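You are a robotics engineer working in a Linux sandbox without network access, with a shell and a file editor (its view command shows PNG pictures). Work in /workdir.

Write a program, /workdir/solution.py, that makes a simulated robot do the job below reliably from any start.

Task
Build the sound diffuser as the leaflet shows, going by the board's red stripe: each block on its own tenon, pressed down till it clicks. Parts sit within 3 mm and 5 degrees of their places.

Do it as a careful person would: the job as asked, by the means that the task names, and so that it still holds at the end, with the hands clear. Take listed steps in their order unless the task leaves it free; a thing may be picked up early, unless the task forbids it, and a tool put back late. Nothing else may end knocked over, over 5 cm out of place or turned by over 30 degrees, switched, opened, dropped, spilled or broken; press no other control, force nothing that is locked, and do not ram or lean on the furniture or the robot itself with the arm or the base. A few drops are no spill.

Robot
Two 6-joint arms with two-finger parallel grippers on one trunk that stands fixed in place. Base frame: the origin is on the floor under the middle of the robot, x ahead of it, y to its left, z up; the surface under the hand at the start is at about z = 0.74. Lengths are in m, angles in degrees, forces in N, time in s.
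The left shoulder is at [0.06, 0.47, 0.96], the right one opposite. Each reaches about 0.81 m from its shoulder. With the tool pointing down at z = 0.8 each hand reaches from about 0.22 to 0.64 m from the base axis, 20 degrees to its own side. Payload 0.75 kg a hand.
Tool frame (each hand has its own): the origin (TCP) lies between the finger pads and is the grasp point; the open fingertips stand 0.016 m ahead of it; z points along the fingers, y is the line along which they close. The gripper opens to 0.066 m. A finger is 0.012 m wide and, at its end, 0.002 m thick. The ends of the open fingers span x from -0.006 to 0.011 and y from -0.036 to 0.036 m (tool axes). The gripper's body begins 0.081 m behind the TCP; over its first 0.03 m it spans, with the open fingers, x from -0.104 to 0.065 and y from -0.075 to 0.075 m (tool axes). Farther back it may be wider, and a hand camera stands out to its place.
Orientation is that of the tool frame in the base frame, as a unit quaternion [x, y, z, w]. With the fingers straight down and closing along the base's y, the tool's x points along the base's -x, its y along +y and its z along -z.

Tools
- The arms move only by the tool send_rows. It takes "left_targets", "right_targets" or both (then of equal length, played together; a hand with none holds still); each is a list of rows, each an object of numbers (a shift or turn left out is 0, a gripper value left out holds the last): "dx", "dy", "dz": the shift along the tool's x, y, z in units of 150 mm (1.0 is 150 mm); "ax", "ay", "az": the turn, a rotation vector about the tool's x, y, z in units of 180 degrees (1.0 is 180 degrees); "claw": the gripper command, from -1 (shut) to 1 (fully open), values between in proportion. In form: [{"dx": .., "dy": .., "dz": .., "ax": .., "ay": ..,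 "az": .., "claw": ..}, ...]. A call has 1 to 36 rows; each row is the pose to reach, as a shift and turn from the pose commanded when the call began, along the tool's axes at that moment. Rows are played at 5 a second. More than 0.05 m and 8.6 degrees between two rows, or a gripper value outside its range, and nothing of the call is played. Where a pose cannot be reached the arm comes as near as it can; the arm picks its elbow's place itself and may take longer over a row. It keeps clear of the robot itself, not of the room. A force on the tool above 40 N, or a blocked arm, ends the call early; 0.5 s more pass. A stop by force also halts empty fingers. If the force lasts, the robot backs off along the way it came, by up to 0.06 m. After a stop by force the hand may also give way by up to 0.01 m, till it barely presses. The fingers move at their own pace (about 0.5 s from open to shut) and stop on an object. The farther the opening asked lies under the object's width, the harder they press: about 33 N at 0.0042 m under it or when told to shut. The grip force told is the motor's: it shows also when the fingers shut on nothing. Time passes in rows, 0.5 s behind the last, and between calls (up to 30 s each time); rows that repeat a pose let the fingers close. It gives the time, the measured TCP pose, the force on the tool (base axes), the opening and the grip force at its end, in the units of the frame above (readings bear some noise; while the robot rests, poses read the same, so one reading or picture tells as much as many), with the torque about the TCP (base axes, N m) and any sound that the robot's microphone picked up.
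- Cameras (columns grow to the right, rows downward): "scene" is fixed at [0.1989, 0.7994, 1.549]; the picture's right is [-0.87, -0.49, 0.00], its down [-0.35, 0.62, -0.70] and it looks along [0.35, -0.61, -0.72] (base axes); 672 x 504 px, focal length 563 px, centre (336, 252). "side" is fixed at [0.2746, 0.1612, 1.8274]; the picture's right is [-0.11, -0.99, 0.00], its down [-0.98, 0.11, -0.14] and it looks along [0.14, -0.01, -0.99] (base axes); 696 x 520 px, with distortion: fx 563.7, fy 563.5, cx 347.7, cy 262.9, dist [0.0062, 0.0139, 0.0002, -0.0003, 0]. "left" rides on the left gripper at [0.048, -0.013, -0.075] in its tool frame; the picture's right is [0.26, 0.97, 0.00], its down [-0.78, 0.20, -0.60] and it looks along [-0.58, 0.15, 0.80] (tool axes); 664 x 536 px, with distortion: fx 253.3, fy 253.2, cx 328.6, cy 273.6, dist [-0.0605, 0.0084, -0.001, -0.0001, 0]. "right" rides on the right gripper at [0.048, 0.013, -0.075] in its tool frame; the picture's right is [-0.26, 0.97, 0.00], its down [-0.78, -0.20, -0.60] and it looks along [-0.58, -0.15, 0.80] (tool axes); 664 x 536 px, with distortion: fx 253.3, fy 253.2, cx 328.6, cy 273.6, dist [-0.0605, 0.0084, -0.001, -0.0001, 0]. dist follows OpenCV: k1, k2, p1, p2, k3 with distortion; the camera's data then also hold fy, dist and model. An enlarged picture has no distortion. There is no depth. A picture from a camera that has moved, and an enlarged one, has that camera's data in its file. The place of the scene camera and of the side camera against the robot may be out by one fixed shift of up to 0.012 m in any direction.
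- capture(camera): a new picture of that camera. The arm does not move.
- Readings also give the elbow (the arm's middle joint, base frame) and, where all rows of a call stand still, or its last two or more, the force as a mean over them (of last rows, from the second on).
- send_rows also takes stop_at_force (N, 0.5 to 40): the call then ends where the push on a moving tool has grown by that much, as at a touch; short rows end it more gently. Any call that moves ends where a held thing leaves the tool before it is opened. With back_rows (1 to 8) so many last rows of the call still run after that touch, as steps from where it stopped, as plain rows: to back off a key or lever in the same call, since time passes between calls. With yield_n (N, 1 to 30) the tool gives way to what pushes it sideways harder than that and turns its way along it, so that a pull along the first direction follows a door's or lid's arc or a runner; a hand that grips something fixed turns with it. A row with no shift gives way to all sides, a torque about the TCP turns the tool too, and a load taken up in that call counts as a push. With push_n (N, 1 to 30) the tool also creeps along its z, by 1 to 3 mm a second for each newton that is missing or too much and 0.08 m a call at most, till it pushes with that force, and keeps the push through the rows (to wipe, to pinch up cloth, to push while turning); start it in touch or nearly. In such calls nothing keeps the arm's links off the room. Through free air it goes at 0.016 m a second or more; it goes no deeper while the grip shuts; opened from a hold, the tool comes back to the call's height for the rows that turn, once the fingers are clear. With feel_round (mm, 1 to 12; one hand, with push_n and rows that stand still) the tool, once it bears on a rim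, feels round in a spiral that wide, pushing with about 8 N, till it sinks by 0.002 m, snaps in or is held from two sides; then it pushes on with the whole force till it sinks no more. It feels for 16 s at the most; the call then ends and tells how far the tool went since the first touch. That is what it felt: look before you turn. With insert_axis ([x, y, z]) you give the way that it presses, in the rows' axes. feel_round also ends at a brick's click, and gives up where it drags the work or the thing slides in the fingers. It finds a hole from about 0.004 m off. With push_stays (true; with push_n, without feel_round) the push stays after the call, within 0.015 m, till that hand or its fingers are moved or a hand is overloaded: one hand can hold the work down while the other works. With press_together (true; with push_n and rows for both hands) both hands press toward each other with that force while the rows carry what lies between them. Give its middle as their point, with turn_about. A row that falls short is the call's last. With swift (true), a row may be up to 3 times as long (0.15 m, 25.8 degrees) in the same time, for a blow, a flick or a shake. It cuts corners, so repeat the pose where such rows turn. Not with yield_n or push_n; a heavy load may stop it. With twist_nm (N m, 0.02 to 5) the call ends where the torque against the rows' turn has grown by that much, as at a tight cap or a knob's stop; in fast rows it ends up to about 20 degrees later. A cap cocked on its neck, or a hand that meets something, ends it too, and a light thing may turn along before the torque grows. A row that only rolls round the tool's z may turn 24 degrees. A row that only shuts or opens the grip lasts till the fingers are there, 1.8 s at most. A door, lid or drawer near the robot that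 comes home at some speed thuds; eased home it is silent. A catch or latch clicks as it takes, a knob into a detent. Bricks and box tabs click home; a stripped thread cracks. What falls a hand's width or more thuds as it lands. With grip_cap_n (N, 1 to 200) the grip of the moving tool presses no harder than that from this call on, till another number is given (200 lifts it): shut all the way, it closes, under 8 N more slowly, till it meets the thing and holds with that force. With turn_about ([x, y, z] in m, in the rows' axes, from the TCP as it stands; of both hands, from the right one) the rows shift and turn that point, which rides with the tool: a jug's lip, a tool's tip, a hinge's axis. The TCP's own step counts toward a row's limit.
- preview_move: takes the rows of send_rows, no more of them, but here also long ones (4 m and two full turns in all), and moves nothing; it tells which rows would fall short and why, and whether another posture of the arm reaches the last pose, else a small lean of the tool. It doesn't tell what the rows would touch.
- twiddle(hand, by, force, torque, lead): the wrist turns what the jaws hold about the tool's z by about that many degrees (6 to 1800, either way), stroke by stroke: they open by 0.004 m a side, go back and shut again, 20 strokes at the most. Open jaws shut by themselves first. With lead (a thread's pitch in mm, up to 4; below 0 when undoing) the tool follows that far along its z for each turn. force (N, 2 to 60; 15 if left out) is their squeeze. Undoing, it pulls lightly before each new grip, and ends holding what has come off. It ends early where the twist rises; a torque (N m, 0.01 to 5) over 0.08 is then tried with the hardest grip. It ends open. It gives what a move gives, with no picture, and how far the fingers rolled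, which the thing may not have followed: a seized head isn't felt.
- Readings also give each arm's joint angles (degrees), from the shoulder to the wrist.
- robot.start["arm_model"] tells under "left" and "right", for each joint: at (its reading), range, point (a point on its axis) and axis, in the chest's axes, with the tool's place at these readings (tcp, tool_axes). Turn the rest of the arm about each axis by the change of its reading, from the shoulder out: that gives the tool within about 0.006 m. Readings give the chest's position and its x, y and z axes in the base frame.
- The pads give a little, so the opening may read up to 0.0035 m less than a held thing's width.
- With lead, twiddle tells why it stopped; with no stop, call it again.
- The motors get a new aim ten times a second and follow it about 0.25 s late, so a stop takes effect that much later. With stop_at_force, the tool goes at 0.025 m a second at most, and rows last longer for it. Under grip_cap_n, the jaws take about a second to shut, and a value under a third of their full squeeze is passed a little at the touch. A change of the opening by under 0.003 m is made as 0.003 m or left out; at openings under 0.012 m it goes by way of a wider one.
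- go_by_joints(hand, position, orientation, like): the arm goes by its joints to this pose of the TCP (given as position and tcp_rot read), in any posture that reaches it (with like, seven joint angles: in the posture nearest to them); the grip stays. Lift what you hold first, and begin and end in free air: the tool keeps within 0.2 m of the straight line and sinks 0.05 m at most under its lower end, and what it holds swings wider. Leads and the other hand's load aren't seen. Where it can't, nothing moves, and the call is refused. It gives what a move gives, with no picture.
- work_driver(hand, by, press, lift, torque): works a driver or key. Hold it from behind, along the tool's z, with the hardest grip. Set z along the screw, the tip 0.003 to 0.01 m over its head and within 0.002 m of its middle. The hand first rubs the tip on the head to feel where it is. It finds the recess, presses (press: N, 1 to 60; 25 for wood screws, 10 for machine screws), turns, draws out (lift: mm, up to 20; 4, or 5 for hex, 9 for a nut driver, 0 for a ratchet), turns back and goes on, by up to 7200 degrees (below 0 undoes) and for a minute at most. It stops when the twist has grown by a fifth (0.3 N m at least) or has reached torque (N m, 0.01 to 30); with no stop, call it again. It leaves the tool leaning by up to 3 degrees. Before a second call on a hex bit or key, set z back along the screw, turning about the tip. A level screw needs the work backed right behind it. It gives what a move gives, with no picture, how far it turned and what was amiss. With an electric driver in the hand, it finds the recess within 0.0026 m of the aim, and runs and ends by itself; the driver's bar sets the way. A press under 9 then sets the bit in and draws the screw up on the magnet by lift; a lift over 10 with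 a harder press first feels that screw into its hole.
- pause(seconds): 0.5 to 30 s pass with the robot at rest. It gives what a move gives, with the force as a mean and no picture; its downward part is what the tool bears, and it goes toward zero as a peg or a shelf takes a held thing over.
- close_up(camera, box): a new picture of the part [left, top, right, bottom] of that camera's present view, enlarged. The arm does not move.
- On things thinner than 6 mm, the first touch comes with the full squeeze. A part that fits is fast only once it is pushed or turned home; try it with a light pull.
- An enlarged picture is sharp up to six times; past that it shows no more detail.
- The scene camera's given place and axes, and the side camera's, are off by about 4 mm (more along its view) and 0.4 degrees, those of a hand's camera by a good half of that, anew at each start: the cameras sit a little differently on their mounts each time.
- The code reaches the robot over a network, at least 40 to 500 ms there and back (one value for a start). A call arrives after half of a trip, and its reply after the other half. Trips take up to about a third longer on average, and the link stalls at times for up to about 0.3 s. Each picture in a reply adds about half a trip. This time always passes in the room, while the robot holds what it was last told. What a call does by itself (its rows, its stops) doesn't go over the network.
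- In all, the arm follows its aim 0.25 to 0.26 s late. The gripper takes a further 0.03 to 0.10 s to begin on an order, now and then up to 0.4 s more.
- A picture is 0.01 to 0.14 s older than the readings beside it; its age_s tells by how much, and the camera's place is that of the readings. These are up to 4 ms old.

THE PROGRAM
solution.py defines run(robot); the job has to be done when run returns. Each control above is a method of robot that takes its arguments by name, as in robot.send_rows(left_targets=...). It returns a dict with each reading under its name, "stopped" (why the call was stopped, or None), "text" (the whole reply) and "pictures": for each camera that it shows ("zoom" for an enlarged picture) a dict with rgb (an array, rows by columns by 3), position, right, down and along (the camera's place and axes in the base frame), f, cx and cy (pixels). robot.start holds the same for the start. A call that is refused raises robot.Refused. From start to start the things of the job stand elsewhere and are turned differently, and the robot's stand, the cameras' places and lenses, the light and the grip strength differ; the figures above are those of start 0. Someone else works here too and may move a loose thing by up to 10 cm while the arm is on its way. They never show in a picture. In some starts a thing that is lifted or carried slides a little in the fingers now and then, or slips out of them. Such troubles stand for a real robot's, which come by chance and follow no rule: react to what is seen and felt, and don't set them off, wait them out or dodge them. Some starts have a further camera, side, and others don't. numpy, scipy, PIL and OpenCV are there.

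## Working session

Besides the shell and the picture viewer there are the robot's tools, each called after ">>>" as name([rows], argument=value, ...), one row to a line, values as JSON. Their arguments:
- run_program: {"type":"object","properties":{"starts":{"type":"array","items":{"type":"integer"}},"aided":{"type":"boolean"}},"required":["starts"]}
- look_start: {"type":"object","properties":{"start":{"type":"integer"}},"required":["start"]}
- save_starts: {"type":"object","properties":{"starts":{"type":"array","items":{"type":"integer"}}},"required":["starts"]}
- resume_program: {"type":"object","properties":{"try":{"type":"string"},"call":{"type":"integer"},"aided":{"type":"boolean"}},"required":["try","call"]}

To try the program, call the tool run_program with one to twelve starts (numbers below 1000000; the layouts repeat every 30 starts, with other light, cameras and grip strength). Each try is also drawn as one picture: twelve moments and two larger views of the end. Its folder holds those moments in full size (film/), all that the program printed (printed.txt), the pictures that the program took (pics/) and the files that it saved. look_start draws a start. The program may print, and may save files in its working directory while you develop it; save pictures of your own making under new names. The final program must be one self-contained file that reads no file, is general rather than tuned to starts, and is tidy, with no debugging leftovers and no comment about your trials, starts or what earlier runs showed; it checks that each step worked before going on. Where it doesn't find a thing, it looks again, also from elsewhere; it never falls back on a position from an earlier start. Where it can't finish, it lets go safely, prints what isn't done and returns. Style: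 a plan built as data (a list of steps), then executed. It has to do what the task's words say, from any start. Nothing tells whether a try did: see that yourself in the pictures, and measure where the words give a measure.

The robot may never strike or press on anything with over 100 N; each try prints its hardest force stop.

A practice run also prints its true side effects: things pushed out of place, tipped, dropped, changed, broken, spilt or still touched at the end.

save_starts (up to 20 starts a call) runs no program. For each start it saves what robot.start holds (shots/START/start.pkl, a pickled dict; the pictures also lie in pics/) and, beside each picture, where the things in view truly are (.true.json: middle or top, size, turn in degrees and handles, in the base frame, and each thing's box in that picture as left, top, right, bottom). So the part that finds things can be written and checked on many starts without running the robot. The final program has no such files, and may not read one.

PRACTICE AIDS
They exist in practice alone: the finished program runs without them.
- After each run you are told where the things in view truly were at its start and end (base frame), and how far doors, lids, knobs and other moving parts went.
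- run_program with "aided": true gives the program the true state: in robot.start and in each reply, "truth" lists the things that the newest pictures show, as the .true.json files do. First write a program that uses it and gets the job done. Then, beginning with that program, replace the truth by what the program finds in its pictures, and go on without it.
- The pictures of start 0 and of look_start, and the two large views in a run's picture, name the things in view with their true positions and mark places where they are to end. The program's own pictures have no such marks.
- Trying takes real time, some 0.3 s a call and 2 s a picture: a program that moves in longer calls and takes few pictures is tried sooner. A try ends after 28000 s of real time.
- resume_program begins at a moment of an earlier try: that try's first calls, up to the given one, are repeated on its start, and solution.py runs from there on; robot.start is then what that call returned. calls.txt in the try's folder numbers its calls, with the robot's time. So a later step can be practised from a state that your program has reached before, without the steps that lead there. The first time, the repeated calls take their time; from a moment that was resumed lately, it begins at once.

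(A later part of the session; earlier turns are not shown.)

```bash
cd /workdir && cat src/55_blocks.py src/60_ground.py src/62_strays.py
```

```text
# ---------------------------------------------------------------- finding blocks

LYING = rot_y(np.pi / 2)


def face_points(block, axis, sign, inset=4 * MM, count=5):
    """A grid of points on one of the block's faces."""
    half = block.box().half
    spans = [[sign * h] if i == axis else np.linspace(inset - h, h - inset, count) for i, h in enumerate(half)]
    return apply(block.pose, list(itertools.product(*spans)))


def top_points(block):
    axis = np.argmax(abs(block.pose[2, :3]))
    return face_points(block, axis, np.sign(block.pose[2, axis]))


def slid(image, dx, dy):
    return cv2.warpAffine(image, np.array([[1.0, 0, -dx], [0, 1.0, -dy]]), image.shape[::-1])


def block_candidates(view, centre, radius, floor):
    """(score, block) for rectangles of the right colour and size at the heights of the blocks' upper faces."""
    step = 2.5 * MM
    size = int(2 * radius / step)
    levels = [(height, [(kind, SIDE, np.eye(3))]) for kind, height in HEIGHTS.items()]
    levels.append((SIDE, [(kind, height, LYING) for kind, height in HEIGHTS.items()]))
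    found = []
    for rise, shapes in levels:
        best = {kind: np.zeros((2, size, size), np.float32) for kind, _, _ in shapes}
        for yaw in np.arange(0, 90, 6) * DEG:
            plane = frame(rot_z(yaw), (*centre[:2], floor + rise))
            tone = view.rectified(view.tone, plane, step, size)
            walls = []
            for dx, dy in ((1, 0), (0, 1)):
                change = cv2.blur(cv2.Sobel(tone, -1, dx, dy, ksize=1), (1 + 9 * dy, 1 + 9 * dx))
                power = cv2.transform(change * change, EDGE_WEIGHTS[None] ** 2)
                walls.append(cv2.log(power / (power + 0.22**2) + 0.03))
            for kind, length, posture in shapes:
                colour = view.rectified(view.likeness(kind), plane, step, size)
                for quarter in range(1 + (length != SIDE)):
                    x, y = np.roll([length, SIDE], quarter) / step / 2
                    fill = cv2.blur(colour, (int(2 * x) - 2, int(2 * y) - 2))
                    if fill.max() < 0.5:
                        continue
                    sides = slid(walls[0], x, 0) + slid(walls[0], -x, 0) + slid(walls[1], 0, y) + slid(walls[1], 0, -y)
                    score = cv2.exp(sides / 4) * ramp(fill, 0.35, 0.85)
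                    back = cv2.getRotationMatrix2D((size // 2, size // 2), -yaw / DEG, 1)
                    score = cv2.warpAffine(score, back, (size, size), flags=cv2.INTER_NEAREST)
                    better = score > best[kind][0]
                    best[kind][0][better], best[kind][1][better] = score[better], yaw + quarter * np.pi / 2
        for kind, _, posture in shapes:
            score, yaws = best[kind]
            for i, j in np.argwhere((score > 0.3) & (score == cv2.dilate(score, np.ones((7, 7))))):
                xy = centre[:2] + (np.array([j, i]) - size // 2) * step
                if np.all((xy > WORKSPACE[0] - 10 * MM) & (xy < WORKSPACE[1])):
                    found.append((score[i, j], Block(kind, frame(rot_z(yaws[i, j]) @ posture, (*xy, floor + rise / 2)))))
    return sorted(found, key=lambda item: -item[0])


def top_rim(block):
    """Points on the upper face, less those where a socket may be."""
    return np.delete(top_points(block), [6, 7, 8, 11, 12, 13, 16, 17, 18], 0)


def colour_suits(view, block):
    """From 0 to 1: whether the upper face has the block's colour."""
    rim = top_rim(block)
    merit = ramp(sample(view.likeness(block.kind), view.pixels(rim)).mean(), 0.3, 0.75)
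    if block.kind == "cream":
        inside, around = (sample(view.tone, view.pixels(rim + wider * (rim - rim.mean(0)))) for wider in (0, 0.8))
        lighter, warmer, _ = (inside - around).T
        merit *= ramp(np.median(lighter + abs(warmer)), 0.12, 0.28)
    return merit


def shading_suits(view, block, others):
    """From 0 to 1: whether the upper face is evenly lit and the other faces suit it."""
    rim = top_rim(block)
    light = sample(view.tone, view.pixels(rim))[:, 0]
    plane = np.c_[rim[:, :2] - block.at[:2], np.ones(len(rim))]
    merit = ramp(np.std(light - 0.7 * plane @ np.linalg.lstsq(plane, light, rcond=None)[0]), 0.16, 0.06)
    flanks = []
    for axis, sign in itertools.product(range(3), (-1, 1)):
        face, normal = face_points(block, axis, sign), block.pose[:3, axis] * sign
        sight = view.eye - face.mean(0)
        if normal[2] < 0.7 and normal @ sight > 0.2 * norm(sight):
            flanks += list(face[view.sees(face) & ~hidden(view.eye, face, others, 2 * MM)])
    if len(flanks) > 8:
        pixels = view.pixels(np.array(flanks))
        colour = sample(view.likeness("wood" if block.kind == "cream" else block.kind), pixels).mean()
        shade = np.median(light) - np.median(sample(view.tone, pixels)[:, 0])
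        merit *= ramp(colour, -0.2, 0.5) * ramp(shade, -0.25, 0.15)
    return merit


def settle_ends(view, block, others=()):
    """Looks for the socket in the end that faces the camera, and turns the block's z to suit."""
    for sign in (-1, 1):
        sight = view.eye - apply(block.pose, (0, 0, sign * block.height / 2))
        middle, rim = face_points(block, 2, sign, 12 * MM), face_points(block, 2, sign, 4 * MM, 2)
        facing = sign * block.pose[:3, 2] @ sight / norm(sight)
        points = np.vstack([middle, rim])
        if facing < 0.35 or facing * view.f / norm(sight) < 400 or not view.sees(points).all() or hidden(view.eye, points, others).any():
            continue
        shade = np.median(sample(view.tone, view.pixels(rim))[:, 0]) - np.percentile(sample(view.tone, view.pixels(middle))[:, 0], 30)
        if shade > 0.22 or shade < 0.12:
            if (shade > 0.22) == (sign > 0):
                block.pose = block.pose @ frame(rot_y(np.pi))
            block.ends_known = True
        return


def overlap(one, other):
    """Whether two boxes take up much the same room."""
    inner = [np.vstack([apply(b.pose, CORNERS * (b.half - 6 * MM)), b.pose[:3, 3]]) for b in (one, other)]
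    return any(np.all(abs(apply(inv(b.pose), p)) < b.half, axis=1).any() for b, p in zip((other, one), inner))


def clash(view, one, other):
    """Whether the two cannot both be what the picture shows."""
    if norm(one.at - other.at) > 0.16:
        return False
    covered = max(hidden(view.eye, top_points(a), [b.box()]).mean() for a, b in ((one, other), (other, one)))
    return covered > 0.3 or overlap(one.box(), other.box())


def plain_to_see(view, block, others):
    top, sight = top_points(block), view.eye - block.at
    return view.sees(top).all() and sight[2] > 0.5 * norm(sight) and hidden(view.eye, top, others).mean() < 0.2


def nearest_turn(R, target):
    """R turned by quarters about its own axes to lie nearest the target."""
    relative = R.T @ target
    turns = Rotation.create_group("O").as_matrix()
    return R @ turns[np.argmax((turns * relative).sum((1, 2)))]


def at_rest(block, floor):
    """The block's pose, set flat on the floor if that is how it nearly lies."""
    R = block.pose[:3, :3]
    axis = np.argmax(abs(R[2]))
    up, rise = R[:, axis] * np.sign(R[2, axis]), block.box().half[axis]
    if up[2] < np.cos(6 * DEG) or abs(block.at[2] - rise - floor) > 8 * MM:
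        return block.pose
    return frame(rot(np.cross(up, (0, 0, 1))) @ R, (*block.at[:2], floor + rise))


def refit(view, block, others, ground, trust=0.0):
    """The block as the picture shows it near where it is thought to be; with trust its colour counts less."""
    others = [box for box in others if norm(box.pose[:3, 3] - block.at) < 0.2]
    reach = np.clip(2.5 * MM * view.f / norm(view.eye - block.at), 3, 7)
    guess = at_rest(block, ground.floor_at(block.at))
    doubt = spread(4, 3, 3, 5) if guess is block.pose else spread(4, 1.5, 0.4, 5)
    found = fit(view, BLOCK_EDGES[block.kind], guess, doubt, others, reach=reach, faint=0.1)
    seen = block.placed(found.pose)
    seen.merit = ramp(found.support, 0.3, 0.8) * max(colour_suits(view, seen), trust)
    return seen


def find_blocks(view, centre, radius, known, ground, floor=TABLE + 2 * MM):
    """The loose blocks that show within the radius; known are the boxes of things already accounted for."""
    rivals = []
    for score, block in block_candidates(view, centre, radius, floor):
        free = not any(overlap(block.box(), box) for box in known if norm(box.pose[:3, 3] - block.at) < 0.2)
        if free and plain_to_see(view, block, known) and colour_suits(view, block) * shading_suits(view, block, known) > 0.05:
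            rivals.append((score, block))
    chosen = []
    for _ in range(2):  # the second time round, the blocks first chosen may hide parts of others
        ranked = []
        for score, rough in rivals[:40]:
            others = [*known, *(b.box() for b in chosen if not clash(view, b, rough))]
            block = refit(view, rough, others, ground)
            block.merit *= np.sqrt(score) * shading_suits(view, block, others)
            ranked.append((block, score, rough))
        ranked.sort(key=lambda item: -item[0].merit)
        rivals, chosen = [(score, rough) for block, score, rough in ranked if block.merit > 0.08], []
        for block, _, _ in ranked:
            if block.merit > 0.4 and not any(clash(view, block, b) for b in chosen):
                chosen.append(block)
    return chosen


# ---------------------------------------------------------------- what stands in the way

AREA = np.array([[0.0, -0.7], [0.9, 1.0]])
GRAIN = 2.5 * MM
CLUTTER_TOP = TABLE + 0.1
FRINGE_TOP = TABLE + 0.07  # round clutter, whose pale parts may pass for table


def disc(radius):
    size = 2 * int(round(radius / GRAIN)) + 1
    return cv2.getStructuringElement(cv2.MORPH_ELLIPSE, (size, size))


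def paint(image, box, value):
    corners = (box.corners()[:, :2] - AREA[0]) / GRAIN
    cv2.fillConvexPoly(image, cv2.convexHull(np.round(corners[:, ::-1] * 8).astype(np.int32)), float(value), shift=3)


def looked_up(image, points):
    places = np.clip(np.round((points[..., :2] - AREA[0]) / GRAIN).astype(int), 0, np.subtract(image.shape, 1))
    return image[places[..., 0], places[..., 1]]


class Ground:
    """The table as the pictures so far show it: bare, covered by a tray, or by something unknown."""

    def __init__(self):
        self.grid = level_grid(TABLE, GRAIN, AREA)
        self.inside = np.all((self.grid[..., :2] > WORKSPACE[0]) & (self.grid[..., :2] < WORKSPACE[1]), axis=2)
        self.votes = np.zeros((3, *self.inside.shape), np.float32)  # all, for bare table, for wood
        self.heights = np.full(self.inside.shape, CLUTTER_TOP, np.float32)

    def note(self, view, boxes):
        """Takes in a picture; boxes are the known things, which hide the table behind them."""
        clear = view.clear.copy()
        for box in boxes:
            view.cover(clear, Box(box.pose, box.half + 4 * MM).corners(), 0, 3)
        pixels, sight = view.pixels(self.grid), view.eye - self.grid
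        weight = sample(clear, pixels, 0) * ramp(sight[..., 2] / norm(sight), 0.45, 0.9) * self.inside
        self.votes *= 1 - 0.6 * weight
        self.votes += weight * np.array([weight * 0 + 1, *(sample(view.likeness(name), pixels) for name in ("table", "wood"))])
        self.judge(boxes)

    def judge(self, boxes):
        seen = self.votes[0] > 0.05
        bare, wood = seen & (self.votes[1:] > 0.5 * self.votes[0])
        wood = cv2.morphologyEx(wood.astype(np.uint8), cv2.MORPH_OPEN, disc(3 * MM))
        trays, known = np.zeros_like(wood), np.zeros_like(wood)
        for outline in cv2.findContours(wood, cv2.RETR_EXTERNAL, cv2.CHAIN_APPROX_SIMPLE)[0]:
            if cv2.contourArea(outline) * GRAIN**2 > 0.08**2:
                cv2.fillConvexPoly(trays, cv2.convexHull(outline), 1)
        for box in boxes:
            paint(known, box, 1)
        explained = (trays | cv2.dilate(known, disc(40 * MM))) > 0
        unknown = cv2.morphologyEx((~bare & ~explained).astype(np.uint8), cv2.MORPH_OPEN, disc(22 * MM))
        clutter = cv2.morphologyEx(unknown & seen, cv2.MORPH_OPEN, disc(22 * MM))
        unknown |= cv2.dilate(clutter, disc(25 * MM)) & ~explained
        fringe = cv2.dilate(clutter, np.ones_like(disc(80 * MM))) & ~explained
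        floors = cv2.erode(trays, disc(15 * MM))
        zones = [(unknown > 0) | ~self.inside, fringe > 0, floors > 0, trays > 0]
        self.heights = np.select(zones, [CLUTTER_TOP, FRINGE_TOP, TRAY_FLOOR, TRAY_RIM], TABLE).astype(np.float32)

    def floor_at(self, point):
        return TRAY_FLOOR if TABLE + MM < looked_up(self.heights, point) < TRAY_RIM + MM else TABLE


class Relief:
    """The height of everything on the table, for keeping the hands clear of it."""

    def __init__(self, floor, boxes):
        heights = floor.copy()
        for box in sorted(boxes, key=lambda box: box.corners()[:, 2].max()):
            paint(heights, box, box.corners()[:, 2].max())
        self.widened = {0: np.maximum(heights, floor)}

    def rise(self, points, margin):
        """How far each point must go up to clear everything that is within the margin sideways."""
        if margin not in self.widened:
            self.widened[margin] = cv2.dilate(self.widened[0], disc(margin))
        return looked_up(self.widened[margin], points) - points[..., 2]


# ---------------------------------------------------------------- finding a block that has fallen anyhow


def evidence(view, kind, boxes, ground):
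    """For each pixel: how much better the kind suits it than the known things do, and how far away those are."""
    pixels = np.dstack(np.meshgrid(*(np.arange(0.0, size, 2) for size in view.clear.shape[::-1])))
    table = view.on_level(pixels, TABLE)

    def likeness(colour):
        return view.likeness("wood" if colour == "cream" else colour)[::2, ::2]

    height, share = looked_up(ground.heights, table), np.ones(table.shape[:2])
    expected = np.select([height < TABLE + MM, height < TRAY_RIM + MM], [likeness("grey"), likeness("wood")], likeness(kind))
    expected = np.maximum(expected, likeness(kind) * ~looked_up(ground.inside, table))
    for box in boxes:
        met = entry(view.eye, table, box, MM * (box.colour == kind))
        expected, share = np.where(met < share, likeness(box.colour), expected), np.minimum(met, share)
    return np.float32(np.dstack([cv2.GaussianBlur(likeness(kind) - expected, (0, 0), 1), share * norm(table - view.eye)]))


def weigh(views, maps, points, normals=None):
    """The mean evidence at points on a block's faces, counting those that each picture would show."""
    total = 0
    for view, image in zip(views, maps):
        gain, depth = np.moveaxis(sample(image, view.pixels(points) / 2, 0), -1, 0)
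        sight = view.eye - points
        distance = norm(sight)
        facing = 1 if normals is None else np.maximum((sight * normals).sum(-1), 0) / distance
        total = total + gain * facing * (distance < depth + 3 * MM)
    return total / len(views)


def find_stray(views, kind, centre, radius, boxes, ground):
    """The likeliest block of this kind, in any attitude, and its evidence, from pictures taken from several sides.

    Many guesses climb toward what the colours bear out; the best are then drawn onto the edges.
    """
    boxes = [box for box in boxes if norm(box.pose[:3, 3] - centre) < radius + 0.2]
    maps, block, random = [evidence(view, kind, boxes, ground) for view in views], Block(kind, np.eye(4)), np.random.default_rng(0)
    solid = Relief(np.full_like(ground.heights, TABLE - 4 * MM), [Box(box.pose, box.half - 3 * MM) for box in boxes])
    faces, half = list(itertools.product(range(3), (-1, 1))), block.box().half
    points = np.vstack([face_points(block, axis, sign, 2 * MM, 4) for axis, sign in faces])
    normals = np.repeat([np.eye(3)[axis] * sign * half.min() / half[axis] / 16 for axis, sign in faces], 16, 0)

    def worth(poses):
        placed = apply_each(poses, points)
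        shown = weigh(views, maps, placed, normals @ poses[:, :3, :3].transpose(0, 2, 1)).sum(1)
        return shown - 4 * (solid.rise(placed, 0) > 2 * MM).mean(1)

    middles = np.array([*centre[:2], TABLE + 0.1]) + random.uniform(-1, 1, (60000, 3)) * (radius, radius, 0.09)
    middles = middles[solid.rise(middles, 0) < -8 * MM]
    core = CORNERS * 8 * MM
    middles = middles[np.argsort(-weigh(views, maps, middles[:, None] + core).mean(1))[:1200]]
    poses = np.array([frame(R, p) for R, p in zip(Rotation.random(len(middles), random_state=0).as_matrix(), middles)])
    worths = worth(poses)
    for count, stride in ((1200, 10), (600, 8), (300, 6), (150, 4), (100, 3), (60, 2)):
        best = np.argsort(-worths)[:count]
        poses, worths = poses[best], worths[best]
        for _ in range(4 + 1200 // count):
            tried = poses.copy()
            tried[:, :3, 3] += random.normal(0, 0.6 * stride * MM, (len(poses), 3))
            tried[:, :3, :3] = Rotation.from_rotvec(random.normal(0, 2 * stride * DEG, (len(poses), 3))).as_matrix() @ poses[:, :3, :3]
            gained = worth(tried)
            poses[gained > worths], worths = tried[gained > worths], np.maximum(gained, worths)
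    found, tried = [], []
    for pose in poses[np.argsort(-worths)]:
        corners = block.placed(pose).box().corners()
        if len(tried) < 10 and all(norm(corners[:, None] - other).min(1).mean() > 4 * MM for other in tried):
            tried.append(corners)
            for reach, doubt in ((6, 4), (3, 2), (2, 0.7)):
                drawn = fit_to_all(views, BLOCK_EDGES[kind], pose, spread(doubt, doubt, 2 * doubt, 2 * doubt), boxes, reach)
                pose = drawn.pose
            found.append((Block(kind, pose, merit=drawn.support), worth(pose[None])[0]))
    return max(found, key=lambda item: item[0].merit + item[1] / 2)
```

```bash
cd /workdir && cat src/65_planning.py src/70_bench.py
```

```text
# ---------------------------------------------------------------- planning grasps

PAD = np.array([3, 0, 8]) * MM  # the middle of the finger pads, in tool axes
TIP = np.array([4, 0, 16]) * MM  # the middle of the shut fingertips
QUARTERS = np.array([frame(rot_z(k * np.pi / 2)) for k in range(4)])
FITTING_LEAN = 21 * DEG  # the most that the tool leans while it fits a block
EASY_REACH = 0.49  # from the left shoulder, for fitting
SIGHTING_REACH = 0.76  # from the right shoulder, for seeing the board well
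CRAMPED = 9  # the cost of room from which a grasp is no longer planned


@dataclass
class Grasp:
    arm: Arm
    hold: np.ndarray  # the block's pose in tool axes once the fingers are shut
    skew: float = 0.0  # how far the shutting fingers turn the block about the vertical
    cost: float = 0.0

    @property
    def width(self):
        return SIDE * (np.cos(self.skew) + abs(np.sin(self.skew)))

    def tool_at(self, pose):
        return nudged(pose, np.r_[np.zeros(5), self.skew]) @ inv(self.hold)

    def slant(self, face):
        """The cost of the tool's lean when the block is put down on this face."""
        lean = np.arccos(np.clip(self.hold[2, :3] @ face, -1, 1))
        return (lean / (25 * DEG)) ** 2 + 10 * ramp(lean, 45 * DEG, 60 * DEG) if lean < 62 * DEG else np.inf


def lean_of(M):
    return np.arccos(np.clip(-M[..., 2, 2], -1, 1))


def working_effort(arm, M, headroom=70 * MM):
    """The effort of working at a pose, which the hand comes down to from above; more if it was tried in vain."""
    repeats = sum((norm(M[..., :3, 3] - T[:3, 3]) < 20 * MM) & ((M * T)[..., :3, :3].sum((-2, -1)) > 2.85) for T in arm.tried)
    return np.maximum(arm.links.effort(M), 0.5 * arm.links.effort(raised(M, headroom))) + (lean_of(M) / (25 * DEG)) ** 2 + 3 * repeats


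def crowding(relief, body):
    """The cost of bringing these points of the hand's body so near to things."""
    return CRAMPED * ramp(relief.rise(body, 15 * MM).max(-1), -24 * MM, -5 * MM) ** 2


def rough_costs(arm, poses, relief, headroom=70 * MM):
    """For each in a stack of tool poses, the effort and roughly the crowding."""
    costs = working_effort(arm, poses, headroom)
    costs[costs < np.inf] += 2 * crowding(relief, apply_each(poses[costs < np.inf], BODY_SKETCH))
    return costs


def elbow_room(relief, M, width):
    """The opening, and the cost of the room that is left round the hand, for a thing of this width at the pose."""
    body = apply(M, BODY_POINTS)
    if relief.rise(body, 7.5 * MM).max() < 0:
        for play, margin, dip, cost in ((15, 12.5, 0, 0), (11, 10, 1, 0.3), (8, 7.5, 1, 0.8), (6, 5, 1, 2), (5, 2.5, 1, 4), (4, 0, 1, 8), (3, 0, 4, CRAMPED)):
            opening = min(width + 2 * play * MM, FULL_OPENING)
            if relief.rise(apply(M, finger_points(opening)), margin * MM).max() < dip * MM:
                return opening, cost + crowding(relief, body)
    return None, np.inf


def holds_on(block, leans, aside=0.0, shallower=0.0):
    """The block's poses in tool axes for grasps from above on two opposite flanks."""
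    holds, half = [], block.box().half
    for y in (*np.eye(3)[:2], *-np.eye(3)[:2]):
        x = np.cross(block.pose[2, :3], y)
        if norm(x) < 0.65:
            continue
        R = np.stack([x / norm(x), y, np.cross(x / norm(x), y)], 1)
        top = 1 / np.max(abs(R[:, 2]) / half)
        on_end = abs(R[2, 2]) > 0.7
        anchor = R[:, 0] * aside - R[:, 2] * (top - min((7 if on_end else 12) * MM, 2 * top - 19 * MM) + shallower)
        for along, lean in itertools.product([0] if on_end else [0, half[2] - 12 * MM], leans):
            S = R @ rot_y(-lean)
            holds.append(inv(frame(S, anchor + (0, 0, along) - S @ PAD)))
    return np.array(holds).reshape(-1, 4, 4)


def grasps_on(block, arm, relief, most_lean, face=None, tightest=CRAMPED):
    """The grasps that the arm can reach and has room for, the best first; face is the one to put it down on."""
    leans = np.arange(-60, 61, 5) * DEG
    if abs(block.pose[2, 2]) > 0.95:
        manners = [(skew * DEG, 0, 0, 0.5 * bool(skew) + (skew / 20) ** 2 + 8 * (abs(skew) > 20)) for skew in range(-30, 31, 10)]
    else:
        manners = [(0, 0, 0, 0), (0, 0, 5 * MM, 1.5)]
    grasps = []
    for skew, aside, shallower, cost in manners + [(0, -7 * MM, 0, 5), (0, 7 * MM, 0, 5)]:
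        holds = holds_on(block, leans[abs(leans) < most_lean], aside, shallower)
        poses = nudged(block.pose, np.r_[np.zeros(5), skew]) @ np.linalg.inv(holds)
        grasps += [Grasp(arm, hold, skew, cost + effort) for hold, effort in zip(holds, working_effort(arm, poses)) if effort < np.inf]
    roomy = []
    for grasp in sorted(grasps, key=lambda grasp: grasp.cost):
        cost = elbow_room(relief, grasp.tool_at(block.pose), grasp.width)[1] if face is None or grasp.slant(face) < np.inf else np.inf
        if cost < tightest:
            grasp.cost += cost
            roomy.append(grasp)
        if len(roomy) == 40:
            break
    return sorted(roomy, key=lambda grasp: grasp.cost)


def edges_round(board, cell):
    """The heights of all that a block's foot might land on as it comes down on the cell, the highest first."""
    around = {c: HEIGHTS[board.pattern[c]] for c in board.filled if np.abs(np.subtract(c, cell)).max() == 1}
    beside = [height for c, height in around.items() if c[0] == cell[0] or c[1] == cell[1]]
    return sorted({TENON_HEIGHT, max(around.values(), default=TENON_HEIGHT), *beside}, reverse=True)


def plan_fitting(arm, hold, board, cell, relief):
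    """(cost, quarter turn, opening to let go with) for setting a block that is held like this on the cell.

    It favours poses in which the camera sees the block's flank, and much of the board beside it.
    """
    seat, eye = board.seat(cell), arm.mount[:3, 3]
    flank = abs(apply(inv(hold), eye)[:2]).max() - SIDE / 2
    blindness = (seat.height / (50 * MM) * max(25 * MM - flank, 0) / (8 * MM)) ** 2
    poses = seat.pose @ QUARTERS @ inv(hold)
    marks = np.array([part.pose[:3, 3] for part in board.parts()])
    options = [(np.inf, None, None)]
    for M, quarter, effort in zip(poses, QUARTERS, working_effort(arm, poses, edges_round(board, cell)[0] + 25 * MM)):
        if effort < np.inf:
            x, y, z = (apply(inv(raised(M, 20 * MM)), marks) - eye).T
            aside = abs(y + eye[1]) > SIDE
            landmarks = np.sum((x < z * np.tan(10 * DEG)) & (x > -z * np.tan(np.where(aside, 25, 10) * DEG)))
            opening, cost = elbow_room(relief, M, SIDE)
            options.append((effort + 0.3 * cost + blindness + 4 / (1 + landmarks), quarter, opening))
    return min(options, key=lambda option: option[0])


def free_spots(relief, margin):
    """Points on the bare table with nothing within the margin."""
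    spots = level_grid(TABLE, 20 * MM).reshape(-1, 3)
    return spots[relief.rise(spots, margin) < MM]


def next_grasp_costs(block, poses, arms, relief):
    """For a block put down in each of the poses, the cost of the grasp that would come next."""
    sample_block = block.placed(poses[0])
    if sample_block.pose[2, 2] < -0.9:
        holds, arms = holds_on(sample_block, np.array([-45, 45]) * DEG), arms.values()
    elif sample_block.upright:
        holds, arms = holds_on(sample_block, np.arange(0, FITTING_LEAN, 5 * DEG)), [arms["left"]]
    else:
        holds, arms = holds_on(sample_block, np.array([-40, 40]) * DEG), arms.values()
        holds = holds[holds[:, 2, 2] < 0]
    tools = poses[:, None] @ np.linalg.inv(holds)
    return np.min([rough_costs(arm, tools, relief).min(1) for arm in arms], axis=0)


def put_downs(block, grasps, face, arms, relief):
    """Yields (grasp, pose) for putting the block on the bare table on this face, the best first."""
    grasps = sorted((grasp for grasp in grasps if grasp.slant(face) < np.inf), key=lambda grasp: grasp.cost + grasp.slant(face))[:12]
    if not grasps:
        return
    across = np.roll(abs(face), 1)
    flat, rise = np.array([across, np.cross(-face, across), -face]), abs(face) @ block.box().half
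    size = norm(block.box().half * (1 - abs(face)))
    for margin in (size + 40 * MM, size + 25 * MM, size + 10 * MM):
        spots = free_spots(relief, margin)
        yaws = np.arange(0, 360, 15) * DEG
        poses = np.array([frame(rot_z(yaw) @ flat, spot + (0, 0, rise)) for spot in spots[:: 1 + len(spots) // 300] for yaw in yaws])
        if len(poses) == 0:
            continue
        onward = next_grasp_costs(block, poses, arms, relief) + 5 * norm(poses[:, :3, 3] - block.at)
        poses, onward = poses[onward < 20], onward[onward < 20]
        costs = np.array([grasp.cost + rough_costs(grasp.arm, poses @ inv(grasp.hold), relief, 40 * MM) + onward for grasp in grasps])
        for index in np.argsort(costs, axis=None)[:600]:
            i, j = np.unravel_index(index, costs.shape)
            if costs[i, j] < np.inf and elbow_room(relief, poses[j] @ inv(grasps[i].hold), SIDE)[1] < 3:
                yield grasps[i], poses[j]


SOCKET_DOWN = [np.array([0.0, 0, -1])]
FLANK_DOWN = [*np.eye(3)[:2], *-np.eye(3)[:2]]


def plan_move(block, arms, relief, held=None, faces=SOCKET_DOWN + FLANK_DOWN):
    """(grasp, pose) that brings the block nearer to standing upright where the left arm can take it, or None.

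    held is the grasp to keep, if the block is in a hand already.
    """
    for face in sorted(faces, key=lambda face: (face[2], block.pose[2, :3] @ face)):
        if face[2] and not (block.ends_known or block.upright):
            continue
        grasps = [held] if held else [grasp for arm in arms.values() for grasp in grasps_on(block, arm, relief, 61 * DEG, face)]
        for grasp, pose in itertools.islice(put_downs(block, grasps, face, arms, relief), 0, 60, 6):
            there = block.placed(pose)
            if there.upright and grasps_on(there, arms["left"], relief, FITTING_LEAN):
                return grasp, pose
            if not there.upright and plan_move(Block(block.kind, pose, True), arms, relief, faces=SOCKET_DOWN):
                return grasp, pose
    return None


def plan_clearing(block, arms, relief):
    """(grasp, pose) that takes the block to open ground on the face that it lies on, or None."""
    face = -nearest_turn(np.eye(3), block.pose[:3, :3])[2]
    grasps = [grasp for arm in arms.values() for grasp in grasps_on(block, arm, relief, 61 * DEG, face, np.inf)]
    return next(put_downs(block, grasps, face, arms, relief), None)


def plan_shove(block, arms, relief, relief_with_block):
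    """(arm, tool pose, shift) for pushing a block with the shut fingertips to where it can be grasped, or None."""
    hand, core = np.vstack([finger_points(0), BODY_POINTS]), apply(block.pose, CORNERS * (block.box().half - 4 * MM))
    turns = [rot_z(yaw) @ rot_y(np.pi - lean) for yaw in np.arange(0, 360, 30) * DEG for lean in np.array([0, 20, 40]) * DEG]
    target, options = top_points(block).mean(0) - (0, 0, 10 * MM), [(np.inf, None)]
    for yaw, length in itertools.product(np.arange(0, 360, 30) * DEG, np.array([25, 50, 90]) * MM):
        way = np.linspace(0, 1, 8)[:, None, None] * rot_z(yaw)[:, 0]
        behind = 0.1 * (1 - entry(target - 0.1 * way[-1, 0], target, block.box())) + 14 * MM
        starts = np.array([frame(R, target - behind * way[-1, 0] - R @ TIP) for R in turns])
        points, shift = apply_each(starts, hand), frame(p=way[-1, 0] * (length + 8 * MM))
        clear = relief_with_block.rise(points, 2.5 * MM).max(1) < 0
        clear &= relief.rise(points + way[:, None] * (length + 8 * MM), 2.5 * MM).max((0, 2)) < 0
        if clear.any():
            rubbing = np.clip(relief.rise(core + way * length, 0) / (10 * MM), 0, 3).sum(1)
            there = block.placed(frame(p=way[-1, 0] * length) @ block.pose)
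            cost = min([15, *(grasp.cost for arm in arms.values() for grasp in grasps_on(there, arm, relief, 21 * DEG))])
            cost += 0.5 * np.maximum(rubbing - rubbing[0], 0).sum() + 20 * length
            for arm, start in itertools.product(arms.values(), starts[clear]):
                options.append((cost + working_effort(arm, start) + working_effort(arm, shift @ start), (arm, start, shift)))
    return min(options, key=lambda option: option[0])[1]


def plan_drag(board, arms, relief):
    """The shift along the table that brings the board within the left arm's easy reach and the right one's sight."""
    outline = np.array([(-1, -1, -1), (1, -1, -1), (1, 1, -1), (-1, 1, -1)]) * board.slab().half
    outline = apply(board.slab().pose, np.linspace(outline, np.roll(outline, -1, 0), 12).reshape(-1, 3)) + (0, 0, 3 * MM)
    cells = apply(board.pose, [board.spot(cell) for cell in board.pattern if cell not in board.filled])
    shifts = level_grid(0, 10 * MM, np.array([[-0.3, -0.2], [0.1, 0.2]])).reshape(-1, 3)
    swept = outline + shifts[:, None, None] * np.linspace(0, 1, 13)[:, None, None]
    rubbing = np.clip(relief.rise(swept, 0) / (10 * MM), 0, 3).sum(2)
    touching = ((relief.rise(swept[:, -1], 12.5 * MM) > 0) | (swept[:, -1, :, 0] < WORKSPACE[0, 0] + 22 * MM)).sum(1)
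    stretch = norm((cells + shifts[:, None] - arms["left"].links.shoulder)[..., :2]).max(1) - EASY_REACH
    distance = norm((board.pose[:3, 3] + shifts - arms["right"].links.shoulder)[:, :2]) - SIGHTING_REACH
    excess = np.maximum([stretch / (10 * MM), distance / (15 * MM) * (not board.filled)], 0)
    costs = (excess**2).sum(0) + 3 * np.maximum(rubbing - rubbing[:, :1], 0).sum(1) + 4 * touching + 3 * norm(shifts)
    gain = costs[np.argmin(norm(shifts))] - costs.min()
    return shifts[np.argmin(costs)] if gain > (25 if board.filled else 4) else None


# ---------------------------------------------------------------- looking and moving about

LOOKOUTS = [np.array([x, y, TABLE + 30 * MM]) for y in (0.58, 0.33, 0.08, -0.17) for x in (0.30, 0.47, 0.62)]


def upper_hull(values):
    """The indices at which a string drawn tight over the values touches them."""
    hull = []
    for i, value in enumerate(values):
        while len(hull) > 1 and (values[hull[-1]] - values[hull[-2]]) * (i - hull[-2]) <= (value - values[hull[-2]]) * (hull[-1] - hull[-2]) + 1e-9:
            hull.pop()
        hull.append(i)
    return hull


class Bench:
    """What the robot knows of the table, with the looks and moves that all steps share."""

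    def __init__(self, robot):
        self.robot = robot
        self.arms = {side: Arm(robot, side) for side in ("left", "right")}
        self.calibrated, self.parked = [], []
        self.ground, self.blocks = Ground(), []
        self.pattern = self.board = None

    def boxes(self, *but):
        """All known things but these blocks, cells or the whole board."""
        boxes = [block.box() for block in self.blocks if block not in but]
        if self.board and self.board not in but:
            boxes += [self.board.slab(), *(self.board.part(cell) for cell in self.board.pattern if cell not in but)]
        return boxes

    def relief(self, *but):
        return Relief(self.ground.heights, self.boxes(*but))

    def travel(self, arm, goal):
        """Takes the hand to the goal, over whatever stands on the way."""
        for other in self.arms.values():
            if other is not arm:
                self.park(other)
        if arm in self.parked:
            self.parked.remove(arm)
        self.cross(arm, goal)

    def cross(self, arm, goal):
        way = np.array([arm.pose, *(arm.links.pose(q + arm.offsets) for q in arm.route([goal], 10 * MM))])
        points = apply_each(way, hand_points(arm.width, arm.held))
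        rise = np.maximum(self.relief().rise(points, 17.5 * MM).max(1) + 20 * MM, 0)
        if rise[0] > 8 * MM:
            arm.move(raised(way[0], rise[0]), stride=25 * MM)
        arm.move(*(raised(way[i], rise[i]) for i in upper_hull(rise)[1:]))
        if rise[-1] > 3 * MM:
            arm.move(goal, stride=20 * MM)

    def park(self, arm):
        if arm not in self.parked:
            self.cross(arm, tool_down(arm.links.shoulder + (0.24, 0, 0.04), 0))
            self.parked.append(arm)

    def above(self, arm, M, least, margin=10 * MM):
        """The pose raised by at least so much, and as far as the hand needs to be clear of everything."""
        rise = self.relief().rise(apply(M, hand_points(arm.opening, arm.held)), margin).max()
        return raised(M, max(least, rise + 10 * MM))

    def look(self, arm):
        reply = self.robot.capture(camera=arm.side)
        picture = reply["pictures"][arm.side]
        arm.listen(reply)
        arm.sharpen(camera_pose(picture) @ inv(arm.mount_as_told), 0.15 * DEG)
        fingers = [apply(arm.pose, finger_corners(arm.width, sign)) for sign in (-1, 1)]
        view = View(picture, arm.pose @ arm.mount, fingers, arm.table_tones)
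        arm.table_tones.append(view.table)
        return view

    def look_at(self, arm, point, distance, turn=0.0, least_lean=0.0):
        """A picture of the point from the arm's camera, or None where the arm cannot get one."""
        M = arm.outlook(point, distance, turn, least_lean)
        if M is None:
            return None
        if arm.opening < FULL_OPENING and not arm.held:
            self.travel(arm, self.above(arm, arm.pose, 0))
            arm.grip(FULL_OPENING)
        self.travel(arm, self.above(arm, M, 0, 17.5 * MM))
        return self.look(arm)

    def nearest_arms(self, point):
        return sorted(self.calibrated, key=lambda arm: norm(point - arm.links.shoulder))

    def follow_board(self, view, others=(), wide=False):
        """The board as the picture shows it near where it was, or None; wide searches the whole table."""
        others = [*others, *self.boxes(self.board)]
        reach = np.clip(3 * MM * view.f / (view.eye[2] - BOARD_TOP), 3, 6)
        guesses = [search_board(view, self.board)[0]] if wide else []
        guesses += [nudged(self.board.pose, np.r_[x, y, 0, 0, 0, 0] * 4 * MM) for x in (0, -1, 1) for y in (0, -1, 1)]
        best = None
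        for guess in guesses:
            found = fit_board(view, self.board, guess, spread(4, 2, 0.7, 1.5), others, reach)
            if found.seen > 150 and found.support > (best.support if best else 0.45):
                best = found
            if best and best.support > 0.7:
                break
        if best:
            self.board.pose = level(best.pose, BOARD_TOP)
        return best

    def note_blocks(self, view, centre, radius):
        """Brings the list of loose blocks, and the map of the table, up to date from a picture."""
        doubted = []
        for block in sorted(self.blocks, key=lambda block: norm(block.at - view.eye)):
            others = self.boxes(block, *doubted)
            if norm((block.at - centre)[:2]) < radius and plain_to_see(view, block, others):
                seen = refit(view, block, others, self.ground)
                block.merit = (block.merit + seen.merit) / 2
                if seen.merit > 0.4:
                    block.pose = seen.pose
                else:
                    doubted.append(block)
        for new in find_blocks(view, centre, radius, self.boxes(*doubted), self.ground):
            rivals = [old for old in doubted if clash(view, old, new)]
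            self.blocks = [block for block in self.blocks if block not in rivals] + [new]
            for old in rivals:
                doubted.remove(old)
                R = nearest_turn(new.pose[:3, :3], old.pose[:3, :3])
                if old.kind == new.kind and abs(R[:, 2] @ new.pose[:3, 2]) > 0.9 and norm(old.at - new.at) < 15 * MM:
                    old.pose, old.merit, self.blocks[-1] = frame(R, new.at), new.merit, old
        self.blocks = [block for block in self.blocks if block not in doubted or block.merit > 0.3]
        for block in self.blocks:
            if block not in doubted and not block.ends_known and norm((block.at - centre)[:2]) < radius:
                settle_ends(view, block, self.boxes(block))
            block.pose = at_rest(block, self.ground.floor_at(block.at))
        self.ground.note(view, self.boxes())

    def survey(self, point, distance=0.3, turn=0.0):
        for arm in self.nearest_arms(point):
            view = self.look_at(arm, point, distance, turn)
            if view:
                return self.note_blocks(view, point, 0.24)

    def missing(self):
        """The kinds of which fewer loose blocks are known than the board still needs."""
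        needed = [kind for cell, kind in self.board.pattern.items() if cell not in self.board.filled]
        return [kind for kind in HEIGHTS if sum(block.kind == kind for block in self.blocks) < needed.count(kind)]

    def scrutinise(self, point, follow=True):
        """Looks at a place from three sides for missing blocks, which may lie askew or half hidden."""
        point, views = np.array([*np.clip(point[:2], *WORKSPACE), TABLE + 60 * MM]), []
        for arm, turn in itertools.product(self.nearest_arms(point), (0, 80 * DEG, -80 * DEG)):
            view = self.look_at(arm, point, 0.3, turn) if len(views) < 3 and self.missing() else None
            if view:
                views.append(view)
                self.note_blocks(view, point, 0.24)
        for kind in self.missing() if len(views) > 1 else []:
            stray, worth = find_stray(views, kind, point, 0.18, self.boxes(), self.ground)
            if stray.merit > 0.6 and worth > 0.05:
                for view in (view for view in views if not stray.ends_known):
                    settle_ends(view, stray, self.boxes())
                self.blocks.append(stray)
            elif follow and worth > 0.2:
                self.scrutinise(stray.at, False)

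    def take_stock(self, near):
        """Looks round, first near the point, till every block that is still needed is accounted for."""
        near = np.array([*np.clip(near[:2], *WORKSPACE), TABLE + 30 * MM])
        lookouts = sorted(LOOKOUTS, key=lambda point: norm(point - near))
        rounds = [(self.survey, [near]), (self.scrutinise, [near, self.board.pose[:3, 3]]), (self.survey, lookouts), (self.scrutinise, lookouts)]
        for look, points in rounds:
            for point in points:
                look(point)
                if not self.missing():
                    return
```

```bash
cd /workdir && cat ev.sh; cat old/exp_inject.py; cat dev.py; cat runs/032_start69/printed.txt | tail -30; cat t15.py
```

```text
#!/bin/sh
# ev.sh run 'pattern' nth lines : events after the nth match
f=$(ls runs/$1*/log.txt); n=$(grep -n "$2" $f | sed -n "$3p" | cut -d: -f1)
tail -n +$n $f | grep -v 'follow_board\|move [lr] \|gauge\|sight_seat\|pass_edge\|bear\|find_blocks -> ()\|!! seat\|!! fit_b\|!! recover\|check_board\|draw_board\|take_stock\|clear_board()\|note_blocks\|press_home\|HEARD\|pick -> True\|    plan_move\|seat_block' | head -$4 | sed 's/ cpu.*//;s/ t[0-9]*$//' | cut -c1-${5:-150}

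# ==== experiment: blocks are let go now and then while carried
def experiment(robot):
    seed = int(abs(robot.start['left_position'][0] * 1e4 + robot.start['left_position'][2] * 7e4 + robot.start['right_position'][1] * 3e4))
    rng = np.random.default_rng(seed); st = dict(carry=False, n=0)
    cross, play = Bench.cross, Arm.play
    def _cross(self, arm, goal):
        st['carry'] = bool(arm.held) and rng.random() < 0.2 and st['n'] < 5
        try: cross(self, arm, goal)
        finally: st['carry'] = False
    def _play(self, poses):
        if not (st['carry'] and len(poses) >= 5 and norm(gap(poses[0], poses[-1])[:2]) > 0.05): return play(self, poses)
        st['carry'] = False; st['n'] += 1
        k = int(rng.integers(max(3, len(poses) // 3), len(poses) + 1)); real = self.robot
        class Spy:
            def send_rows(s, **kw):
                for r in list(kw.values())[0][-3:]: r['claw'] = 0.4
                return real.send_rows(**kw)
        self.robot = Spy()
        try: play(self, poses[:k])
        finally: self.robot = real
        play(self, [self.slack.commanded])
        log('DROPPED', self.held.kind, _fmt(self.pose)); raise Trouble('INJECTED drop')
    Bench.cross, Arm.play = _cross, _play
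    _run(robot)


# ==== dev only
import pickle, time, functools, traceback, os
np.set_printoptions(precision=2, suppress=True, linewidth=220)
_LOG = open('log.txt', 'a'); _S = dict(depth=0, n=0, clock=0, truth=None, job=None, pic=0)
def log(*a): print(' ' * _S['depth'], *a, sep=' ', file=_LOG, flush=True)
_U = np.array([MM] * 3 + [DEG] * 3)
def _fmt(x):
    if isinstance(x, Arm): return x.side
    if isinstance(x, Block): return f"<{x.kind} {x.at.round(3).tolist()} tilt{tilt_of(x.pose)/DEG:.0f} m{x.merit:.2f} e{int(x.ends_known)}>"
    if isinstance(x, Grasp): return f"<G {x.arm.side} skew{x.skew/DEG:.0f} cost{x.cost:.1f}>"
    if isinstance(x, Fit): return f"<Fit {_fmt(x.pose)} sup{x.support:.2f} seen{x.seen:.0f}>"
    if isinstance(x, View): return f"v{getattr(x,'n','')}"
    if isinstance(x, Box): return 'box'
    if isinstance(x, np.ndarray) and x.shape == (4, 4): return f"[{(x[:3,3]/MM).round(1).tolist()} y{yaw_of(x)/DEG:.1f} t{tilt_of(x)/DEG:.1f}]"
    if isinstance(x, np.ndarray) and x.shape == (6,): return str(x / _U)
    if isinstance(x, np.ndarray): return str(x.round(3).tolist())
    if isinstance(x, (tuple, list)): return '(' + ', '.join(map(_fmt, x)) + ')'
    if isinstance(x, float): return f"{x:.4g}"
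    return str(x)
def _trace(owner, name, after=None, quiet=False):
    f = owner[name] if isinstance(owner, dict) else getattr(owner, name)
    @functools.wraps(f)
    def g(*a, **k):
        shown = [x for x in a if not isinstance(x, (Bench, Relief, dict, Board))]
        if not quiet: log(f"{name}{_fmt(shown)} #{_S['n']} t{_S['clock']:.0f}")
        _S['depth'] += 1; t = time.process_time()
        try: r = f(*a, **k)
        except Trouble as e:
            log('!!', name, e); raise
        finally: _S['depth'] -= 1
        t = time.process_time() - t
        if after or r is not None: log(f" {name} ->", after(r, *a) if after else _fmt(r), f"cpu{t:.1f}" if t > 1 and quiet else '')
        return r
    if isinstance(owner, dict): owner[name] = g
    else: setattr(owner, name, g)
for _n in 'calibrate_arms check_board draw_board pick put_down peer_at_ends seat_block pass_edge press_home fit_block inspect make_room recover take_stock scrutinise dislodge clear_board survey_table study_leaflet find_board'.split():
    _trace(Job, _n)
for _n in 'plan_pull follow_board sight_seat'.split(): _trace(Job, _n, quiet=True)
_trace(Job, 'gauge', lambda r, j, a, v: _fmt(a.held.pose) + f" before{_S.pop('as',0):.2f} sup{_S.get('sup',0):.2f} fits{_S.pop('fits',0)}", True)
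_trace(Job, 'note_blocks', lambda r, j, v, *a: _fmt(v) + ' ' + ' '.join(f"{k}{sum(b.kind==k for b in j.blocks)}" for k in HEIGHTS), True)
for _n in 'plan_drag plan_move find_stray plan_clearing plan_shove'.split(): _trace(globals(), _n, quiet=True)
_trace(globals(), 'calibrate', lambda r, s, *a: _fmt(r) + ' ' + str(s[-1][0].offsets / DEG), True)
_aim = Slack.aim
def _a(self, q, way):
    r = _aim(self, q, way)
    if np.ndim(q) == 2: _S['aim'] = (q, way, r)
    return r
Slack.aim = _a
_trace(globals(), 'find_blocks', lambda r, *a: _fmt(r), True)
_fit = fit
def fit(*a, **k):
    r = _fit(*a, **k)
    if k.get('reach') == 2: _S['as'] = r.support
    if k.get('reach') == 6: _S['sup'] = r.support if not _S.get('fits') else max(_S['sup'], r.support); _S['fits'] = _S.get('fits', 0) + 1
    return r
_move = Arm.move
def _m(self, *goals, **k):
    q0 = self.q
    try:
        _move(self, *goals, **k)
        with open('moves.pkl', 'ab') as f: pickle.dump((self.side, q0, *_S['aim'], self.q, k.get('free', True), self.held and self.held.kind, self.force), f)
    finally: log(f"move {self.side[0]} {_fmt(goals[-1])} off{(gap(self.pose, goals[-1]) / _U).round(1).tolist()} F{self.force.round().tolist()} w{self.width/MM:.1f} #{_S['n']}")
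Arm.move = _m
_bd = Arm.bear_down
def _b(self, force):
    _bd(self, force); log('bear', force, 'F', self.force.round().tolist(), 'z %.1f' % (self.pose[2, 3] / MM))
Arm.bear_down = _b
_look = Bench.look
def _l(self, arm):
    v = _look(self, arm); v.n = _S['n']; _S['picture']['table'] = v.table
    with open('views.pkl', 'ab') as f:
        pickle.dump(dict(n=v.n, side=arm.side, q=arm.q, pose=arm.pose, mount=arm.mount, width=arm.width, pic={k: x for k, x in _S['picture'].items() if k != 'rgb'},
            held=arm.held and (arm.held.kind, arm.held.pose), board=self.board and (self.board.pose, set(self.board.filled)),
            blocks=[(b.kind, b.pose, b.ends_known, b.merit) for b in self.blocks], truth=_S['truth']), f)
    return v
Bench.look = _l
class _Robot:
    def __init__(s, robot): s._r = robot; s.start = robot.start; s.Refused = robot.Refused
    def __getattr__(s, name):
        def call(**k):
            _S['n'] += 1; r = getattr(s._r, name)(**k); _S['clock'] = r.get('clock', _S['clock'])
            if name == 'capture': _S['truth'] = r.get('truth'); _S['picture'] = r['pictures'][k['camera']]
            if r.get('heard'): log('HEARD', r['heard'], f"#{_S['n']}")
            if r.get('stopped'): log('STOPPED', r['stopped'], f"#{_S['n']}")
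            return r
        return call
for _p in (PREPARATION,):
    _p[:] = [(s[0], getattr(Job, s[1].__name__), *s[2:]) for s in _p]
import zlib
def _save(job):
    keep = job.robot, job.ground.grid
    job.robot = job.ground.grid = None
    for a in job.arms.values(): a.robot = None
    open(f"ck_{_S['n']}.z", 'wb').write(zlib.compress(pickle.dumps(_plain(job)), 1))
    job.robot, job.ground.grid = keep
    for a in job.arms.values(): a.robot = job.robot
def _plain(x):
    return dict(arms={s: {k: ({a: b for a, b in vars(v).items() if a != 'links'} if k in ('links', 'slack') else v and vars(v) if k == 'held' else v) for k, v in vars(a).items()} for s, a in x.arms.items()},
        calibrated=[a.side for a in x.calibrated], parked=[a.side for a in x.parked], votes=x.ground.votes.astype(np.float16), heights=x.ground.heights,
        board=vars(x.board), blocks=[vars(b) for b in x.blocks], rest={k: v for k, v in vars(x).items() if k not in ('arms', 'calibrated', 'parked', 'ground', 'board', 'blocks', 'robot')})
def _load(path, robot):
    d = pickle.loads(zlib.decompress(open(path, 'rb').read())); real = robot and robot.start
    class R: start = pickle.load(open('/workdir/shots/0/start.pkl', 'rb'))
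    job = Job(R); job.robot = robot
    for s, a in job.arms.items():
        for k, v in d['arms'][s].items():
            if k in ('links', 'slack'): vars(getattr(a, k)).update(v)
            else: setattr(a, k, v and Block(**v) if k == 'held' else v)
        a.robot = robot
    job.calibrated, job.parked = ([job.arms[s] for s in d[k]] for k in ('calibrated', 'parked'))
    job.ground.votes, job.ground.heights = d['votes'].astype(np.float32), d['heights']
    job.board, job.blocks = Board(**d['board']), [Block(**b) for b in d['blocks']]; vars(job).update(d['rest'])
    _S['n'] = int(path.split('_')[-1][:-2]); return job
_fb = Job.fit_block
def _fit_block(self, cell):
    if not any(a.held for a in self.arms.values()): _save(self)
    return _fb(self, cell)
Job.fit_block = _fit_block
_run = run
def run(robot):
    t = time.time()
    try: globals().get('experiment', _run)(_Robot(robot))
    except Exception: log(traceback.format_exc()); raise
    finally: log('END', _S['n'], 'calls', _S['clock'], 's; real', round(time.time() - t), 'cpu', round(time.process_time()))
fit the cream block in row 2, column 1: INJECTED drop
fit the cream block in row 2, column 1: a block that has fallen on the board cannot be taken off
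fit the cream block in row 2, column 1: a block that has fallen on the board cannot be taken off
fit the cream block in row 4, column 4: the cream block is not where it was
fit the cream block in row 4, column 4: INJECTED drop
fit the cream block in row 4, column 4: INJECTED drop
fit the cream block in row 5, column 3: no cream block is in sight
fit the cream block in row 5, column 3: the cream block is not where it was
fit the cream block in row 5, column 3: the cream block is not where it was
fit the cream block in row 5, column 3: the cream block is not where it was
fit the cream block in row 5, column 3: the cream block is not where it was
fit the cream block in row 5, column 3: the cream block is not where it was
fit the cream block in row 5, column 3: the cream block is not where it was
fit the cream block in row 5, column 3: the cream block is not where it was
Not done: fit the cream block in row 5, column 3; fit the teal block in row 1, column 3; fit the teal block in row 2, column 5; fit the teal block in row 3, column 1; fit the teal block in row 5, column 2; fit the orange block in row 1, column 1; fit the orange block in row 2, column 3; fit the orange block in row 3, column 4; fit the orange block in row 4, column 2; fit the orange block in row 5, column 5; fit the black block in row 1, column 4; fit the black block in row 2, column 2; fit the black block in row 3, column 5; fit the black block in row 4, column 3; fit the black block in row 5, column 1; check the finished diffuser
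from devview import *
ims=[]
for a in sys.argv[1:]:
    run,ns=a.split(':'); V=views(run)
    for n in ns.split(','):
        im=draw(V[int(n)]); cv2.putText(im,run[-2:],(10,70),0,1,(0,255,255),2); ims.append(im)
k=min(len(ims),2 if len(ims)<=4 else 3)
mont(ims,'/workdir/view/m.png',k,1500//max(k,2))
```

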